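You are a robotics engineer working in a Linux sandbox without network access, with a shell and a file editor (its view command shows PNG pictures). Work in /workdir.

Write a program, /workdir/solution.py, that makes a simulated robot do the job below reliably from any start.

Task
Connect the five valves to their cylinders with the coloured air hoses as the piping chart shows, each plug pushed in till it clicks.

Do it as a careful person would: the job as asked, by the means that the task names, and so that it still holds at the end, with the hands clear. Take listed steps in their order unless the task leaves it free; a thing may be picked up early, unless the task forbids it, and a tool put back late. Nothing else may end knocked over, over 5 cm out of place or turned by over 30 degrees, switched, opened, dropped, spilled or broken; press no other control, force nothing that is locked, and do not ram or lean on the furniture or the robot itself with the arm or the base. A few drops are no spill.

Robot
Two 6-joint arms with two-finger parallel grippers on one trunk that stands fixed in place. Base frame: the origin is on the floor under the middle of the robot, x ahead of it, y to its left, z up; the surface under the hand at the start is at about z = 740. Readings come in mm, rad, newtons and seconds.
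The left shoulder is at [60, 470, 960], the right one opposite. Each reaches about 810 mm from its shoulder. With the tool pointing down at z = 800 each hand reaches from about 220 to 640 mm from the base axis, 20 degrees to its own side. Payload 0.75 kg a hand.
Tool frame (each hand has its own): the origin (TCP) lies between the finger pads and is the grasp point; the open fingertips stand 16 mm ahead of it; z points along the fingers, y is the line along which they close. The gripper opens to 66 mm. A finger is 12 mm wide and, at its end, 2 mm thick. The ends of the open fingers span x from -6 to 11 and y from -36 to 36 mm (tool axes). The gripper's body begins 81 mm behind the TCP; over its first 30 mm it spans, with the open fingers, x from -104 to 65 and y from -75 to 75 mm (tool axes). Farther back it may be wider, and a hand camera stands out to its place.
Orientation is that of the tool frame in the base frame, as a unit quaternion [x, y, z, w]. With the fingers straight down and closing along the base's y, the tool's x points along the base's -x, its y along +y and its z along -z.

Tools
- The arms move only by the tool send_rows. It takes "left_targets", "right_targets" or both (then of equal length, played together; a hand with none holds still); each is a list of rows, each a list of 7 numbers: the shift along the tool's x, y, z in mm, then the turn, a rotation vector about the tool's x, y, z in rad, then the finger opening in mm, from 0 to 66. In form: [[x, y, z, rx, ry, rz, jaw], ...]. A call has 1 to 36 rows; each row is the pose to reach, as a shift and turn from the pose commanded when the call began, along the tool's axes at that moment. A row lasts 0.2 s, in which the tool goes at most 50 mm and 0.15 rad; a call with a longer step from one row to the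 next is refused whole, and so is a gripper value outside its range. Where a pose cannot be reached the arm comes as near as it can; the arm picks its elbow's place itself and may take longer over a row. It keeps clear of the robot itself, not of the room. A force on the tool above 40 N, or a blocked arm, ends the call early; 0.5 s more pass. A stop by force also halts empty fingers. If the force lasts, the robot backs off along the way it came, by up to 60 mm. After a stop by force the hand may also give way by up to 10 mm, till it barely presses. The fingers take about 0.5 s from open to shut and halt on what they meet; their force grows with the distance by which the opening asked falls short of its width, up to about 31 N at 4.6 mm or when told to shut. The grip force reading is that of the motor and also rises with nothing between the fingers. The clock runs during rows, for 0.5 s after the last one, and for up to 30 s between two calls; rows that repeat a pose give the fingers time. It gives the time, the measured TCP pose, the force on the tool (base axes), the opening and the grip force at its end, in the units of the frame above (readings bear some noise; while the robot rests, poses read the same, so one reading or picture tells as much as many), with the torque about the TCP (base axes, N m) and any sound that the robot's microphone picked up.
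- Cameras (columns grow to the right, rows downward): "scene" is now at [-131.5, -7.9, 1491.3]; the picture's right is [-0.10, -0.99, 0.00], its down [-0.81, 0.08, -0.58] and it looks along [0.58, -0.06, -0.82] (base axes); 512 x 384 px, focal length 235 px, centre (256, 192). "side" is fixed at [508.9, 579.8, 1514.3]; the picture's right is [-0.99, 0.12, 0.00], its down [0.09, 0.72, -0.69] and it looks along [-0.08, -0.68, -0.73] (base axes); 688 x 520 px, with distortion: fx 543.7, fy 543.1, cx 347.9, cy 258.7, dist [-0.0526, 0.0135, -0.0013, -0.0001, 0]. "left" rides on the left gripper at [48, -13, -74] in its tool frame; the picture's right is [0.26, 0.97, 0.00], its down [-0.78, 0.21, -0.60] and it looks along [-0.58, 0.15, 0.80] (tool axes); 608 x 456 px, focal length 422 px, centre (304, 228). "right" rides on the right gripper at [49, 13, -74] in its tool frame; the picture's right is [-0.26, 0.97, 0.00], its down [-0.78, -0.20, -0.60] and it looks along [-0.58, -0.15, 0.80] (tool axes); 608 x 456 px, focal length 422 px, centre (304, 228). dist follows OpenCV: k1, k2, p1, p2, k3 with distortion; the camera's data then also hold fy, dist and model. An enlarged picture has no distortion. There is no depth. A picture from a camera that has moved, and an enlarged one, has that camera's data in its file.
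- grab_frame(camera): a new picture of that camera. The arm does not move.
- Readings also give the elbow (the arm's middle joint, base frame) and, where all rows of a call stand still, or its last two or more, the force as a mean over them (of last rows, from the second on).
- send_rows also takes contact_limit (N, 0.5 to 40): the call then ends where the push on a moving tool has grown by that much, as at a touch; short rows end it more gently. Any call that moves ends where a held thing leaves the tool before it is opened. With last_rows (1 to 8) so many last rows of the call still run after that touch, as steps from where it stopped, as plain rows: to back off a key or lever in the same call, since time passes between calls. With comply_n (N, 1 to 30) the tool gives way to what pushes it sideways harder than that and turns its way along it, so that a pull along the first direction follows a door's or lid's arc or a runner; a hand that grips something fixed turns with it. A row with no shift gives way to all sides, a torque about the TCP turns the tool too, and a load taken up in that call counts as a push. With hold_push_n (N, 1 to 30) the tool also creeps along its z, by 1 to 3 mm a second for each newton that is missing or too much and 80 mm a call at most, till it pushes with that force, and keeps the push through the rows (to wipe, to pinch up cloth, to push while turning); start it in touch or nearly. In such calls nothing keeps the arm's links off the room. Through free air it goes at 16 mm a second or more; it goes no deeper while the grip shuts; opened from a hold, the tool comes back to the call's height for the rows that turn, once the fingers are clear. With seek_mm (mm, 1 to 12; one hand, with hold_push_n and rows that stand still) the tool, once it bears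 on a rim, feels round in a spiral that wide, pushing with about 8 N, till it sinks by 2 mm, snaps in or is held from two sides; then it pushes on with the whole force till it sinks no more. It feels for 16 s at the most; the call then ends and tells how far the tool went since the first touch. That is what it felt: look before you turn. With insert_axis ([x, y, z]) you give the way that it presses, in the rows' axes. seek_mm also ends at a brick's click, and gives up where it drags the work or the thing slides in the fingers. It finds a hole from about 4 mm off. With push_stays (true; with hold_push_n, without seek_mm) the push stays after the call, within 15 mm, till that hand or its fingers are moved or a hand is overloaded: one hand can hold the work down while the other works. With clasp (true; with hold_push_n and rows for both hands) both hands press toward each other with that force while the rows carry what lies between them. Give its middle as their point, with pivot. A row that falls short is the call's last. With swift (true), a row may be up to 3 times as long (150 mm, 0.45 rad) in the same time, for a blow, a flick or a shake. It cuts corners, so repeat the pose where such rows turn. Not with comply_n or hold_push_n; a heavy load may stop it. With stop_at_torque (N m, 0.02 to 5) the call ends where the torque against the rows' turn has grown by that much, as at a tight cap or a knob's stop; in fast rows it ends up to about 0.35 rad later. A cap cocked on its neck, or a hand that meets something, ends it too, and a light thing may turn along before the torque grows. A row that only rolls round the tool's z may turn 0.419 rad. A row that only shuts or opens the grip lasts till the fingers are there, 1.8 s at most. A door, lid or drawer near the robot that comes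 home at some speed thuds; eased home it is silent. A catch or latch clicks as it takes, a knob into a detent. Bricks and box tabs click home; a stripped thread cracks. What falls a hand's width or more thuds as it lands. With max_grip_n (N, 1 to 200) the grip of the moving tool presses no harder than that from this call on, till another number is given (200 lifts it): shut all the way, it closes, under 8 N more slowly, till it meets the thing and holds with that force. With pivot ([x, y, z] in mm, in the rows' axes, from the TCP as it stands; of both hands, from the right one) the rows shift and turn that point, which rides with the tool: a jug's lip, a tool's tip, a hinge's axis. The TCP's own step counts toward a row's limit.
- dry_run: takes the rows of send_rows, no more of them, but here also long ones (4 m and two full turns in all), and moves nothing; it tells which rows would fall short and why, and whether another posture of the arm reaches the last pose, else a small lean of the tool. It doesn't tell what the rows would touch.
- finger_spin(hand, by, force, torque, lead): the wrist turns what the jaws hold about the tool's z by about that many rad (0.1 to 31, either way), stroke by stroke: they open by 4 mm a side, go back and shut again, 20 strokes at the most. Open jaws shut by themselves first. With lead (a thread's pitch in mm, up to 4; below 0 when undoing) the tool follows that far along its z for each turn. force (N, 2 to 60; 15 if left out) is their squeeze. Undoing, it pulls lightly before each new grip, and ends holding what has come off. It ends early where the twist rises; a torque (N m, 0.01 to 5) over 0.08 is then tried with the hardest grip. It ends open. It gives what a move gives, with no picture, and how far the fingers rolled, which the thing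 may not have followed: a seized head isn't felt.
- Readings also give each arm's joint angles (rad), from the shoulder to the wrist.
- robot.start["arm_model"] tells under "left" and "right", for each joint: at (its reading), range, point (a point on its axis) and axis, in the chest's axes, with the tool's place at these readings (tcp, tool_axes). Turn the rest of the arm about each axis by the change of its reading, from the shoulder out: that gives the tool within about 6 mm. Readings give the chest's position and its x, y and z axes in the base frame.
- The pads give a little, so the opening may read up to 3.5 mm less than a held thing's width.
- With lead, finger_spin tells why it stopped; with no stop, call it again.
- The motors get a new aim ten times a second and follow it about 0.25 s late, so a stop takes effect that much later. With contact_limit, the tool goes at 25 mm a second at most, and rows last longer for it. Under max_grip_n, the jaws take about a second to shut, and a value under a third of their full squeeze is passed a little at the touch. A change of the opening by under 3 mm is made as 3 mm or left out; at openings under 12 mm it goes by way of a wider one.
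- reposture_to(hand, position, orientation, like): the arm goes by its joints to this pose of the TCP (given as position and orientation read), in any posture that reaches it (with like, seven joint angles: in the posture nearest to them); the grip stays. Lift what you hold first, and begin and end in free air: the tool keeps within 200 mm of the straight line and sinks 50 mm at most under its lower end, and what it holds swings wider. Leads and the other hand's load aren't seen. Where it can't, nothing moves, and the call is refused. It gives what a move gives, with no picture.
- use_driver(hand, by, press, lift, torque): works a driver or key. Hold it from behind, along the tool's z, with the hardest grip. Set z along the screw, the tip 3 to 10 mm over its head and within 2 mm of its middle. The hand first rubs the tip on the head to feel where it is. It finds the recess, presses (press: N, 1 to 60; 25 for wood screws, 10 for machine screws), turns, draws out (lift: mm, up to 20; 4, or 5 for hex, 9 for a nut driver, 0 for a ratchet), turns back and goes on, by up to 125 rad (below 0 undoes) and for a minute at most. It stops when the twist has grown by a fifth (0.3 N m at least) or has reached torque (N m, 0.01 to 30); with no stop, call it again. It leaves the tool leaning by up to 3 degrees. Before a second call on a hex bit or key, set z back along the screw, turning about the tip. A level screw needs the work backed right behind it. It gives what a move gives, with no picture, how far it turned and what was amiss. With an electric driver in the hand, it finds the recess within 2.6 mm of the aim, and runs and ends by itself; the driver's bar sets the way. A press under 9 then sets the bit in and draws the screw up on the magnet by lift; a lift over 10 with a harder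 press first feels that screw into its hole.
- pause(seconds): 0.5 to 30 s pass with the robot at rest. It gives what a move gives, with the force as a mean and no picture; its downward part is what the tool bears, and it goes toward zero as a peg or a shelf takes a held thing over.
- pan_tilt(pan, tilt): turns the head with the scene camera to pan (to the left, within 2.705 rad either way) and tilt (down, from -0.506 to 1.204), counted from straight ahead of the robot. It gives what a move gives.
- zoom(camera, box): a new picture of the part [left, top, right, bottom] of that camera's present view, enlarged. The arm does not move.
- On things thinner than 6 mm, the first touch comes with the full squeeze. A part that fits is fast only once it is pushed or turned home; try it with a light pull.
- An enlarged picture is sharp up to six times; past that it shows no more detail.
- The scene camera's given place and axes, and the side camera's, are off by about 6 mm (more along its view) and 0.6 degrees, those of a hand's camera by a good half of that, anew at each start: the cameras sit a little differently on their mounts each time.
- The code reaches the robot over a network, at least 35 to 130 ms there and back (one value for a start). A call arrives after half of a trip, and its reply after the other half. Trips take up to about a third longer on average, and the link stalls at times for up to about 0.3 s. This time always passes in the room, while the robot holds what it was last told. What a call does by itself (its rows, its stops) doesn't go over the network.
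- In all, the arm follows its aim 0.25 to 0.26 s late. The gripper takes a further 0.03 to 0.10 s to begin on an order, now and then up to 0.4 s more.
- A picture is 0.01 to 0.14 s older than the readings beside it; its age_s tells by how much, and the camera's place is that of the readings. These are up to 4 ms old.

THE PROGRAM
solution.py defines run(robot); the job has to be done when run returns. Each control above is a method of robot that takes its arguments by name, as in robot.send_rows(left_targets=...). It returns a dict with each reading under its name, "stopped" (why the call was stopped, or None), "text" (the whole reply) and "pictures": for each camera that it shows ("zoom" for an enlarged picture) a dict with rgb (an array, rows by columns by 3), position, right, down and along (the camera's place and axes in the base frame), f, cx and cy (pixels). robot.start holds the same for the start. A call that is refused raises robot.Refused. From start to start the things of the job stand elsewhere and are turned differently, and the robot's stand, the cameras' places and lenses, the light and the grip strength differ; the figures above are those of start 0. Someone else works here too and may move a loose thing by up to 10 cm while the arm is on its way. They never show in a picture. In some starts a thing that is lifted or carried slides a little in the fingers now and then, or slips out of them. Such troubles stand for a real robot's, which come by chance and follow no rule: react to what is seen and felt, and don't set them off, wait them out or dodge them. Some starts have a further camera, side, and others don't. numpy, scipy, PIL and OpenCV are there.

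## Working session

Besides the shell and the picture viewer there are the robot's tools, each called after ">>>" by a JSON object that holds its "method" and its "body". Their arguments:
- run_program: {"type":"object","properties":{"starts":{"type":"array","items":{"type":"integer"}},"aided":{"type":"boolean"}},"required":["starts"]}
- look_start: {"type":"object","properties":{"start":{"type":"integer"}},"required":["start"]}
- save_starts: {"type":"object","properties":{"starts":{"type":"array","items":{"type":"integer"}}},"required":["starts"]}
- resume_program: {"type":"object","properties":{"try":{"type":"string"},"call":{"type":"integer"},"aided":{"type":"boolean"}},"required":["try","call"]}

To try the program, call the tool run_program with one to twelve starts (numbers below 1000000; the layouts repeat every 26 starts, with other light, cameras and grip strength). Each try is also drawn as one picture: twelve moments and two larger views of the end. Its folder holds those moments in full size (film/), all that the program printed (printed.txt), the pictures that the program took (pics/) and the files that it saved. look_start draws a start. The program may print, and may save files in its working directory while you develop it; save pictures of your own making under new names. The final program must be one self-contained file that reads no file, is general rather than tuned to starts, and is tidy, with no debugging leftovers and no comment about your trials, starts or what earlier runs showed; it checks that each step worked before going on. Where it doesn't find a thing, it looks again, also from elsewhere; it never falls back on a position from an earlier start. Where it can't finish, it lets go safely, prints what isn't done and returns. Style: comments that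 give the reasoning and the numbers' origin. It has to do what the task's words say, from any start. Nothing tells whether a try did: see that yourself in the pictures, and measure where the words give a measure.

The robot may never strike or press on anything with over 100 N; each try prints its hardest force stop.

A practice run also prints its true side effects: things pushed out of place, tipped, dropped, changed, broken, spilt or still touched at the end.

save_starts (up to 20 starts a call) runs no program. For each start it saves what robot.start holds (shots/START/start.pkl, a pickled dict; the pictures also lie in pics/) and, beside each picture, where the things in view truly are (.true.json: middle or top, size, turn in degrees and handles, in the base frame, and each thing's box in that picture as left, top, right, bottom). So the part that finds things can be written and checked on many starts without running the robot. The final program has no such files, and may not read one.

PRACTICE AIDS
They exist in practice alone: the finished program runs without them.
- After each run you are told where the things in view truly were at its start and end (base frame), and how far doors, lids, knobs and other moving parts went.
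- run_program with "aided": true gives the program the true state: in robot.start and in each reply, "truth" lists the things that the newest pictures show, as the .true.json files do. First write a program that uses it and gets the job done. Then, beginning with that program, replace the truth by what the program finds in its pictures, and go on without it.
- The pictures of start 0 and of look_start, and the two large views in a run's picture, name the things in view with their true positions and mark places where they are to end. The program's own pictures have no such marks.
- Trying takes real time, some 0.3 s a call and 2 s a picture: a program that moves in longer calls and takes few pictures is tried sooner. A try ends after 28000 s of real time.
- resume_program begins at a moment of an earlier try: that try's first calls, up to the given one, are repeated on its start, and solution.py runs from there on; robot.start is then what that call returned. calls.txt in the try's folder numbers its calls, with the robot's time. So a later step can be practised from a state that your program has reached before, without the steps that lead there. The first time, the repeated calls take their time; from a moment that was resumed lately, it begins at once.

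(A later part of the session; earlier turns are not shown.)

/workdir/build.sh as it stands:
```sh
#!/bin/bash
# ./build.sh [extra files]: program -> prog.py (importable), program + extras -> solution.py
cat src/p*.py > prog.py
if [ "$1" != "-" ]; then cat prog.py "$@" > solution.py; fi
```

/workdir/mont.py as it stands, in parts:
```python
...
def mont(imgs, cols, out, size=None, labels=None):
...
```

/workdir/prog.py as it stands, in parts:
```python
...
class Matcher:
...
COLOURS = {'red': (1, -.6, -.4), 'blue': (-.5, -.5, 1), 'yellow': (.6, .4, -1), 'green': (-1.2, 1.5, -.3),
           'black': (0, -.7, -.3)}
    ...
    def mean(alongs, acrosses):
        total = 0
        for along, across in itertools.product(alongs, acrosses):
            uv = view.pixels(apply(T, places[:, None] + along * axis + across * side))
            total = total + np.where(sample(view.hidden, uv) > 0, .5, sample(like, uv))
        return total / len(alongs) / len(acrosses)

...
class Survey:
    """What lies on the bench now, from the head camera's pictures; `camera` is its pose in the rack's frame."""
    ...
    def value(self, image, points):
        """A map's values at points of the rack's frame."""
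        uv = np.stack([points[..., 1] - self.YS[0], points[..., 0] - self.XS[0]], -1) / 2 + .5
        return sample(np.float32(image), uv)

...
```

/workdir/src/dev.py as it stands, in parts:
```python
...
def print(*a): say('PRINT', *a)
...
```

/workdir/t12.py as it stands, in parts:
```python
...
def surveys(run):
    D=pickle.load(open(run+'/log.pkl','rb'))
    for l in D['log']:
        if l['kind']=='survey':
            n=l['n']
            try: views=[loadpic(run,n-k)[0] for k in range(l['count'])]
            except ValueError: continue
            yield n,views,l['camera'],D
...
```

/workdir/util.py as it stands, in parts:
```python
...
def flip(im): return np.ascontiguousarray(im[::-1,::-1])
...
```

```bash
cd /workdir && cat t13.py t12.py t18.py | head -150; cat rod.py t22.py | head -150
```

```text
from t12 import *
import sys,prog
def mkjob(run,D):
    class R: start=pickle.load(open('shots/%d/start.pkl'%(int(run.split('start')[1])%26),'rb'));Refused=Exception
    j=Job(R);j.colours=D['colours']
    for h,d in zip(j.hands,D['hands']): h.rack,h.mount,h.errors=d['rack'],d['mount'],d['errors']
    return j
def desc(s):
    d=lambda T:'%s %.0f'%(np.round(T[:2,3]),heading(T)/DEG)
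    return s and '%s %s %s cost %.0f %s lean %.0f roll %.0f %s %s %s'%(s.colour,PORTS[s.port],s.hand.side,s.cost,d(s.handle),s.grip.lean/DEG,s.grip.roll/DEG,'back'*s.grip.backward,'BARE'*bool(s.bare),('' if s.far is None else 'far %s'%s.far[:2]) if s.place is None else '-> '+d(s.place))
def setup(run,n,views,cam,D):
    j=mkjob(run,D);j.survey=S=Survey(views,cam);j.seated={p for p,c in enumerate(D['colours']) if S.shows_plug(p,c)}
    for p in list(j.seated):
        l=S.lines[D['colours'][p]]
        if not len(l) or np.linalg.norm(l[[0,-1],:2]-(0,PORT_Y[p]),axis=1).min()>35: j.seated.discard(p)
    return j
if __name__=='__main__':
    run=sys.argv[1];want=list(map(int,sys.argv[2:]))
    for n,views,cam,D in surveys(run):
        if want and n not in want: continue
        j=setup(run,n,views,cam,D)
        t=time.time();s=j.next_step();print(n,desc(s),'%.1fs'%(time.time()-t))
        if want:
            for c in COLOURS:
                if j.empty_ports(c): print('     ',desc(j.step_for(c)),'|',[(round(r[0]),r[1].side) for r in j.reachers[j.empty_ports(c)[0]]])
from t9 import *
def surveys(run):
    D=pickle.load(open(run+'/log.pkl','rb'))
    for l in D['log']:
        if l['kind']=='survey':
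            n=l['n']
            try: views=[loadpic(run,n-k)[0] for k in range(l['count'])]
            except ValueError: continue
            yield n,views,l['camera'],D
def show(S):
    im=(255*(S.image[...,::-1]/255)**.75).astype('uint8')
    px=lambda p:(int((p[1]-S.YS[0])/2),int((p[0]-S.XS[0])/2))
    for c,l in S.lines.items():
        if len(l): cv2.polylines(im,[np.array([px(p) for p in l])],False,(255,255,255),1);[cv2.circle(im,px(p),4,(255,0,255),1) for p in l[[0,-1]]]
    for c,l in S.plugs.items():
        for F in l: cv2.arrowedLine(im,px(F[:3,3]),px(apply(F,[50,0,0])),(0,255,255),1)
    return flip(im)
if __name__=='__main__':
    ims=[]
    for run in sys.argv[1:]:
        for n,views,cam,D in surveys(run):
            t=time.time();S=Survey(views,cam);ims.append(show(S))
            print(n,[len(l)*5 for l in S.lines.values()],np.array([int(S.shows_plug(p,c)) for p,c in enumerate(D['colours'])]),'%.1fs'%(time.time()-t))
    mont(ims,3,'v/a.png')
from t13 import *
for run in ('runs/023_start0','runs/023_start8','runs/022_start4'):
    n,views,cam,D=next(iter(surveys(run)));j=setup(run,n,views,cam,D);held=inverse(PLUGGING_GRIPS[0].tool)
    print(run,j.hands[0].rack[:3,3].round(),'right end',j.survey.right_end)
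    for h in j.hands:
        s=h.sign;out=[]
        def info(x,y,z,yaw,pitch=0):
            T=frame(spin(Z,yaw*DEG)@spin(Y,pitch*DEG),(x,y,BENCH+z))@inverse(held);q=h.angles(T)
            if q is None: return '   none    '
            e=apply(inverse(h.rack),h.arm.chain(q)[1][2]);return '%5.2f e%4.0f'%(h.arm.room(q),e[1])
        for x,y,z,yaw in [(-170,400,490,90),(-120,400,490,90),(-170,460,490,90),(-70,300,490,0),(-170,200,490,-80),(-170,140,490,-80),(-170,80,490,-80),(-170,0,400,-80),(-170,-40,300,-80),(-170,-40,200,-80),(-170,0,200,-50),(-130,0,150,-45),(-130,80,150,-45)]:
            out.append('(%d %d %d %d) %s |%s'%(x,s*y,z,s*yaw,info(x,s*y,z,s*yaw),info(x,s*y,z,s*yaw,15)[:5]))
        print(h.side);[print('   ','  '.join(out[i:i+4])) for i in range(0,len(out),4)]
# development aid: one hose as a heavy elastic rod on a bench with friction (mm, s; forces in weight-of-1mm-of-hose)
import numpy as np, cv2
G=9810.
class Rod:
    def __init__(s,pts,L=110.,plug=60.,mu=.6,edge=-1e9,damp=1.,free=425):
        # pts: polyline from held tip to the free tip
        s.h=np.r_[22.5,22.5,np.full(19,free/19),22.5,22.5]; s.n=n=len(s.h)+1
        a=np.r_[0,np.linalg.norm(np.diff(pts,axis=0),axis=1).cumsum()]; t=np.r_[0,s.h.cumsum()]
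        s.x=np.array([np.interp(t*a[-1]/t[-1],a,p) for p in np.array(pts,float).T]).T; s.v=np.zeros((n,3))
        s.w=np.full(n,22.6); s.w[[0,-1]]=0.15*plug; s.w[[1,-2]]=.5*plug; s.w[[2,-3]]=11+.35*plug
        s.r=np.full(n,3.); s.r[[1,-2]]=8; s.r[[2,-3]]=5
        D=np.zeros((n-2,n))
        for i in range(n-2): D[i,i:i+3]=1,-2,1
        k=np.full(n-2,L**3/22.6**3); k[[0,-1]]*=60; k[[1,-2]]*=2
        s.K=D.T@(k[:,None]*D); s.mu=mu; s.edge=edge; s.lam=np.zeros(n-1); s.damp=damp
        s.E=np.eye(n)[1:]-np.eye(n)[:-1]; s.trace=[]
    def step(s,held,dt=.01):
        n=s.n; m=s.w/G; x0=s.x.copy(); y=x0+dt*s.v; x=y.copy(); N=getattr(s,'N',np.zeros(n))
        for it in range(4):
            e=np.diff(x,axis=0); l=np.linalg.norm(e,axis=1); t=e/l[:,None]
            Lp=s.E.T@((np.maximum(s.lam,0)/l)[:,None]*s.E)
            A=np.diag(m/dt**2+m*s.damp/dt)+s.K*(1+.01/dt)
            f=(m/dt**2)[:,None]*(y-x)-(m*s.damp/dt)[:,None]*(x-x0)-s.K@x-.01/dt*s.K@(x-x0); f[:,2]-=s.w
            H=np.kron(A+Lp,np.eye(3)); d=np.zeros((n,3))
            # contact with the top (z=0) and its rounded front edge
            out=np.minimum(x[:,0]-s.edge,0); nv=np.c_[out,np.zeros(n),x[:,2]+8]; dist=np.linalg.norm(nv,axis=1); 
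            below=(x[:,2]<-8); nv[below]=np.where((out[below]<0)[:,None],[-1,0,0],[0,0,1]); dist[below]=np.where(out[below]<0,-out[below],x[below,2]+8)
            nv/=np.linalg.norm(nv,axis=1)[:,None]; pen=s.r+8-dist; on=pen>-.02*(N>0); kc=300.
            for i in np.flatnonzero(on):
                sl=slice(3*i,3*i+3); P=np.outer(nv[i],nv[i]); H[sl,sl]+=kc*P; f[i]+=kc*pen[i]*nv[i]
                u=(np.eye(3)-P)@(x[i]-x0[i]); c=s.mu*N[i]/max(np.linalg.norm(u),.3*dt); H[sl,sl]+=c*(np.eye(3)-P); f[i]-=c*u
            if held is not None:
                for i,p in (held.items() if isinstance(held,dict) else enumerate(held)): k=1e6 if i<3 else 3e3; H[3*i:3*i+3,3*i:3*i+3]+=k*np.eye(3); f[i]+=k*(p-x[i])
            J=(s.E[:,:,None]*t[:,None,:]).reshape(n-1,-1)
            z=np.linalg.solve(np.block([[H,J.T],[J,-1e-5*np.eye(n-1)]]),np.r_[f.ravel(),s.h-l])
            dx=z[:3*n].reshape(n,3); s.lam=z[3*n:]; s.lam[:2]=0; x=x+dx
            N=np.where(on,np.clip(kc*(pen-(dx*nv).sum(1)),0,600),0)*.6+.4*N
        s.N=N; s.v=(x-x0)/dt; s.x=x
    def go(s,a,b,T):
        # a, b: (x,y,z of the plug's middle, yaw deg[, pitch deg])
        a,b=np.r_[a,0][:5],np.r_[b,0][:5]; k=int(T/.02)
        for i in range(k):
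            p=a+(b-a)*(i+1)/k; yw,pt=np.radians(p[3:]); d=np.array([np.cos(yw)*np.cos(pt),np.sin(yw)*np.cos(pt),np.sin(pt)])
            s.step([p[:3]+22.5*d,p[:3],p[:3]-22.5*d],.02)
            if i%25==24: s.trace.append(s.x.copy())
    def path(s,P,speed=100,turn=35,rest=.6):
        for a,b in zip(P,P[1:]):
            s.go(a,b,max(np.linalg.norm(np.subtract(a[:3],b[:3]))/speed,abs(a[3]-b[3])/turn,.3))
            if rest: s.go(b,b,rest)
    def tail(s): d=s.x[-1]-s.x[-3]; return np.r_[s.x[-2],np.degrees(np.arctan2(d[1],d[0]))].round()
def lying(p,yaw,**k):
    d=np.array([np.cos(np.radians(yaw)),np.sin(np.radians(yaw)),0]); p=np.r_[p[:2],8.]
    return Rod(np.array([p+22.5*d,p-492.5*d]),**k)
def draw(rods,name):
    ims=[]
    for r in rods:
        im=np.full((500,600,3),255,'uint8'); top=lambda x:np.c_[250-x[:,1]/2,20-x[:,0]/2].astype(int); fr=lambda x:np.c_[250-x[:,1]/2,480-x[:,2]/2].astype(int)
        for X in (0,-272): cv2.line(im,(0,20-X//2),(600,20-X//2),(0,0,0))
        for i,x in enumerate(r.trace):
            c=(int(255*(1-i/len(r.trace))),160,int(255*i/len(r.trace)))
            cv2.polylines(im,[top(x),fr(x)],False,c,1,cv2.LINE_AA)
        cv2.polylines(im,[top(r.x),fr(r.x)],False,(0,0,0),2,cv2.LINE_AA); ims.append(im)
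    while len(ims)%3: ims.append(ims[0]*0)
    cv2.imwrite(name,np.vstack([np.hstack(ims[i:i+3]) for i in range(0,len(ims),3)]))
from t19 import *
from multiprocessing import Pool
def resting(along,R):
    turn=min((along-45)/R,np.pi/2); return np.array([-45-R*np.sin(turn),R*(1-np.cos(turn))+along-45-turn*R,3,np.pi-turn])
def f(a):
    node,R,lift=a; out=[]
    for L,plug,mu,_,_ in ENS[:3]:
        r=Rod(np.array([[13,0,39],[-492,0,39]]),L=L,plug=plug,mu=mu,edge=-292,damp=6,free=415); r.go((-9,0,39,0),(-9,0,39,0),.01)
        port={0:np.array([13.5,0,39]),1:np.array([-9.,0,39]),2:np.array([-31.5,0,39])}
        m=r.mu; r.mu=.1; [r.step(port,.02) for _ in range(120)]; r.mu=m; r.damp=1.5; t0=r.tail()
        c=(r.x[node]+r.x[node+1])/2; along=r.h[:node].sum()+11-13.5; A=np.r_[c[:2],3,np.pi]; B=resting(along,R); up=np.array([0,0,1,0]); worst=0
        P=[np.r_[c,np.pi],A,A+45*up,A+lift*up+[lift/4,0,0,0],B+lift*up,B]
        for p,q in zip(P,P[1:]):
            for i in range(70):
                v=p+(q-p)*(i+1)/70; d=np.array([np.cos(v[3]),np.sin(v[3]),0])*10.9; r.step({**port,node:v[:3]-d,node+1:v[:3]+d},.02); worst=max(worst,r.lam[4])
        t1=r.tail(); [r.step(port,.02) for _ in range(80)]; out.append('%s -> %s %.0f|'%(t1.astype(int),r.tail().astype(int),worst))
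    return '%s along %.0f t0 %s '%(a,along,t0[[0,2]])+' '.join(out)
with Pool(2) as p: print('\n'.join(p.map(f,[(n,R,l) for n in (8,10) for R in (90,130) for l in (45,80)])))
```

```bash
cd /workdir && cat t9.py | head -60; cat mont.py; python3 mont.py v/a.png 3 $(for s in 0 2 3 4 5 6 7 8 9 10 11 12; do ls runs/022_start$s/d*_survey.jpg | head -1; done)
```

```text
from util import *
import sys,json,os
def loadpic(run,n):
    calls=[int(l.split()[0]) for l in open(run+'/calls.txt') if 'grab_frame' in l or 'zoom' in l]
    p=sorted([p for p in glob.glob(f'{run}/pics/*.png') if '/000_' not in p],key=lambda p:int(os.path.basename(p).split('_')[0]))[calls.index(n)];j=json.load(open(p[:-4]+'.json'));j['rgb']=cv2.imread(p)[...,::-1];return View(j),p.split('_')[-1][:-4]
def cases(run):
    D=pickle.load(open(run+'/log.pkl','rb'));gap={};out={}
    for l in D['log']:
        if l['kind']=='move': gap[l['side']]=l['gap']
        if l['kind']=='plugfit' and l['n'] not in out:
            v,side=loadpic(run,l['n']);h=[h for h in D['hands'] if h['side']==side][0];held=gap[side]<18
            for s in ([1 if side=='right' else -1] if held else (-1,1)): v.hide(apply(h['mount'],finger_hull(gap[side],s)),2 if held else 4)
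            out[l['n']]=dict(l,view=v,held=held,mount=h['mount'],side=side,gap=gap[side])
    return out
def crop(view,colour,T,k=2,txt='',half=75):
    im=draw(view,lambda e:plug_edges(e,colour),T,k,mask=False,r=1.);c=(view.pixels(apply(T,[-5,0,0]))*k).astype(int)
    im=flip(cv2.getRectSubPix(im,(2*half*k,2*half*k),(float(c[0]),float(c[1]))));cv2.putText(im,txt,(3,292),0,.5,(255,255,255),1);return im
if __name__=='__main__':
    C=cases(sys.argv[1]);ims=[]
    for n in map(int,sys.argv[2:]):
        c=C[n];t=time.time()
        prior=spread([4,.4,2.5],[40,3,.7]) if c['held'] else spread([5,3,3],[40,1.5,5])
        T=c['T']
        if c['held']:
            h=inverse(c['mount'])@T;x=unit(h[:3,0]*(1,0,1));z=np.cross(x,Y);T=c['mount']@frame(np.c_[x,Y,z],h[:3,3]*(1,0,1))
        f=fit_plug(c['view'],c['colour'],T,prior);d=numbers(inverse(c['T'])@f.pose);h=inverse(c['mount'])@f.pose
        print(n,c['colour'],'%.2f %.2f'%(f.share,f.score),'old %.2f'%c['share'],d[:3],'%.1fs'%(time.time()-t),(apply(h,GRIP*X),'tip',apply(h,TIP*X),'lean %.1f skew %.1f roll %.0f'%(np.arctan2(h[2,0],-h[0,0])/DEG,np.arcsin(h[1,0])/DEG,f.x[3]/DEG%60)) if c['held'] else '')
        ims.append(crop(c['view'],c['colour'],f.pose,txt='%d %.2f'%(n,f.share)))
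    mont(ims,6,'v/a.png')
import cv2, numpy as np, sys
def mont(imgs, cols, out, size=None, labels=None):
    ims=[]
    for i,im in enumerate(imgs):
        if isinstance(im,str): im=cv2.imread(im)
        if im is None: im=np.zeros((100,100,3),np.uint8)
        if size: im=cv2.resize(im,size,interpolation=cv2.INTER_AREA if im.shape[1]>size[0] else cv2.INTER_CUBIC)
        im=im.copy()
        if labels: cv2.putText(im,str(labels[i]),(4,16),0,0.55,(0,255,255),2)
        ims.append(im)
    h=max(i.shape[0] for i in ims); w=max(i.shape[1] for i in ims)
    rows=(len(ims)+cols-1)//cols
    M=np.zeros((rows*h,cols*w,3),np.uint8)
    for i,im in enumerate(ims):
        r,c=divmod(i,cols); M[r*h:r*h+im.shape[0],c*w:c*w+im.shape[1]]=im
    cv2.imwrite(out,M)
if __name__=='__main__':
    mont(sys.argv[3:],int(sys.argv[2]),sys.argv[1],labels=[s.split('/')[-1][:-4] for s in sys.argv[3:]])
```

View /workdir/v/a.png

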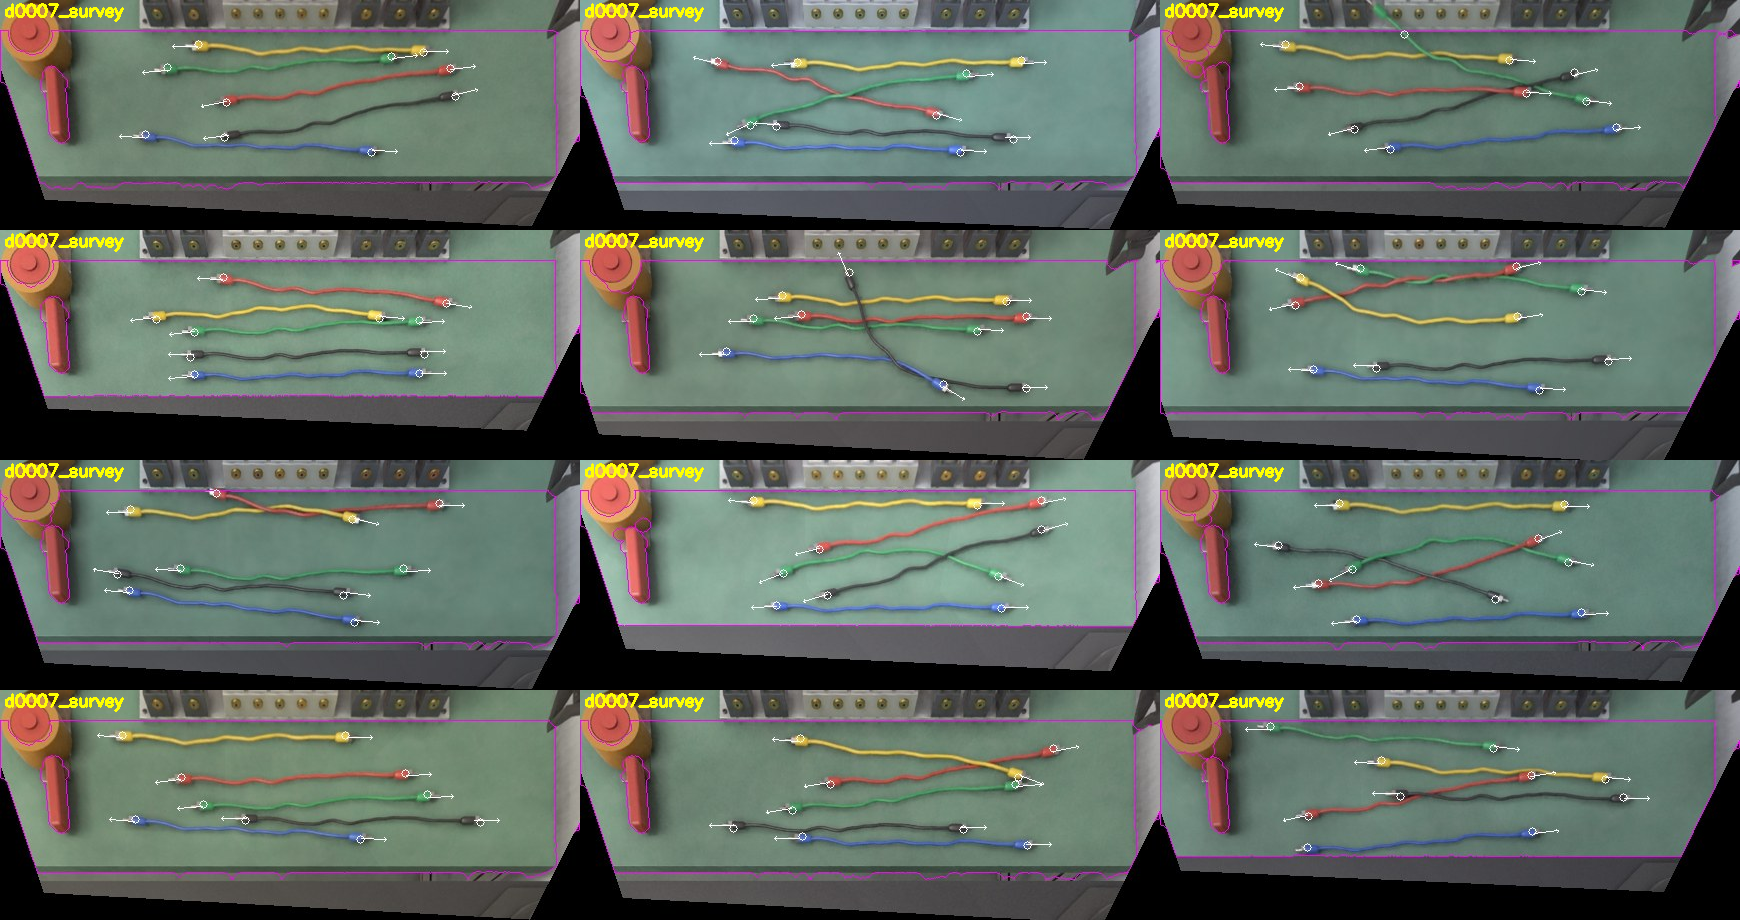

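```bash
cd /workdir && for s in 0 2 3 4 5 6 7 8 9 10 11 12; do echo -n "$s: "; grep -h seated runs/022_start$s/printed.txt | tail -1; done; cat > t23.py <<'EOF'
from t12 import *
def covers(S,colour):
    line=S.lines[colour]
    if len(line)<2: return {}
    line=np.linspace(line[:-1],line[1:],3,endpoint=False,axis=1).reshape(-1,3)
    own=S.hoses[colour]
    if colour=='black': own=own&~np.any([S.hoses[c] for c in COLOURS if c!='black'],0)
    gaps=line[S.value(own,line)<.3]
    out={}
    for c in COLOURS:
        if c!=colour and len(S.lines[c]) and len(gaps):
            d=KDTree(S.lines[c]).query(gaps)[0]
            if (d<6).any(): out[c]=gaps[d<6]
    return out
ims=[]
for s in (0,2,3,4,5,6,7,8,9,10,11,12):
    n,views,cam,D=next(iter(surveys('runs/022_start%d'%s)));S=Survey(views,cam)
    im=cv2.resize((255*(S.image[...,::-1]/255)**.75).astype('uint8'),None,fx=2,fy=2,interpolation=cv2.INTER_CUBIC)
    print(s,{c:{d:len(g) for d,g in covers(S,c).items()} for c in COLOURS if covers(S,c)})
    for c in COLOURS:
        for d,g in covers(S,c).items():
            p=g.mean(0);cv2.circle(im,(int(p[1]-S.YS[0]),int(p[0]-S.XS[0])),16,(255,255,255),1)
    ims.append(flip(im[130:420,250:950]))
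mont(ims,3,'v/a.png')
EOF
./build.sh - ; python3 t23.py
```

```text
0: seated 10 steps 14 cpu 78 real 1056
2: seated 10 steps 11 cpu 55 real 912
3: seated 10 steps 16 cpu 92 real 1715
4: seated 10 steps 13 cpu 64 real 1062
5: seated 8 steps 60 cpu 194 real 2488
6: seated 7 steps 40 cpu 149 real 1710
7: seated 10 steps 13 cpu 65 real 990
8: seated 10 steps 21 cpu 86 real 1220
9: seated 9 steps 13 cpu 75 real 1052
10: seated 9 steps 46 cpu 121 real 1709
11: seated 10 steps 18 cpu 80 real 1280
12: seated 7 steps 60 cpu 217 real 3150
0 {}
2 {'red': {'green': 9}}
3 {'yellow': {'green': 6}, 'green': {'black': 8}, 'black': {'red': 33}}
4 {}
5 {'red': {'black': 2}, 'blue': {'black': 1}, 'yellow': {'black': 5}, 'green': {'black': 4}, 'black': {'red': 2, 'blue': 60}}
6 {'red': {'yellow': 7, 'green': 7}, 'green': {'red': 58}}
7 {'red': {'yellow': 12}, 'yellow': {'red': 9}}
8 {'green': {'black': 5}}
9 {'red': {'black': 5}, 'green': {'red': 9}, 'black': {'green': 15}}
10 {}
11 {'red': {'yellow': 10}}
12 {'red': {'black': 6}}
```

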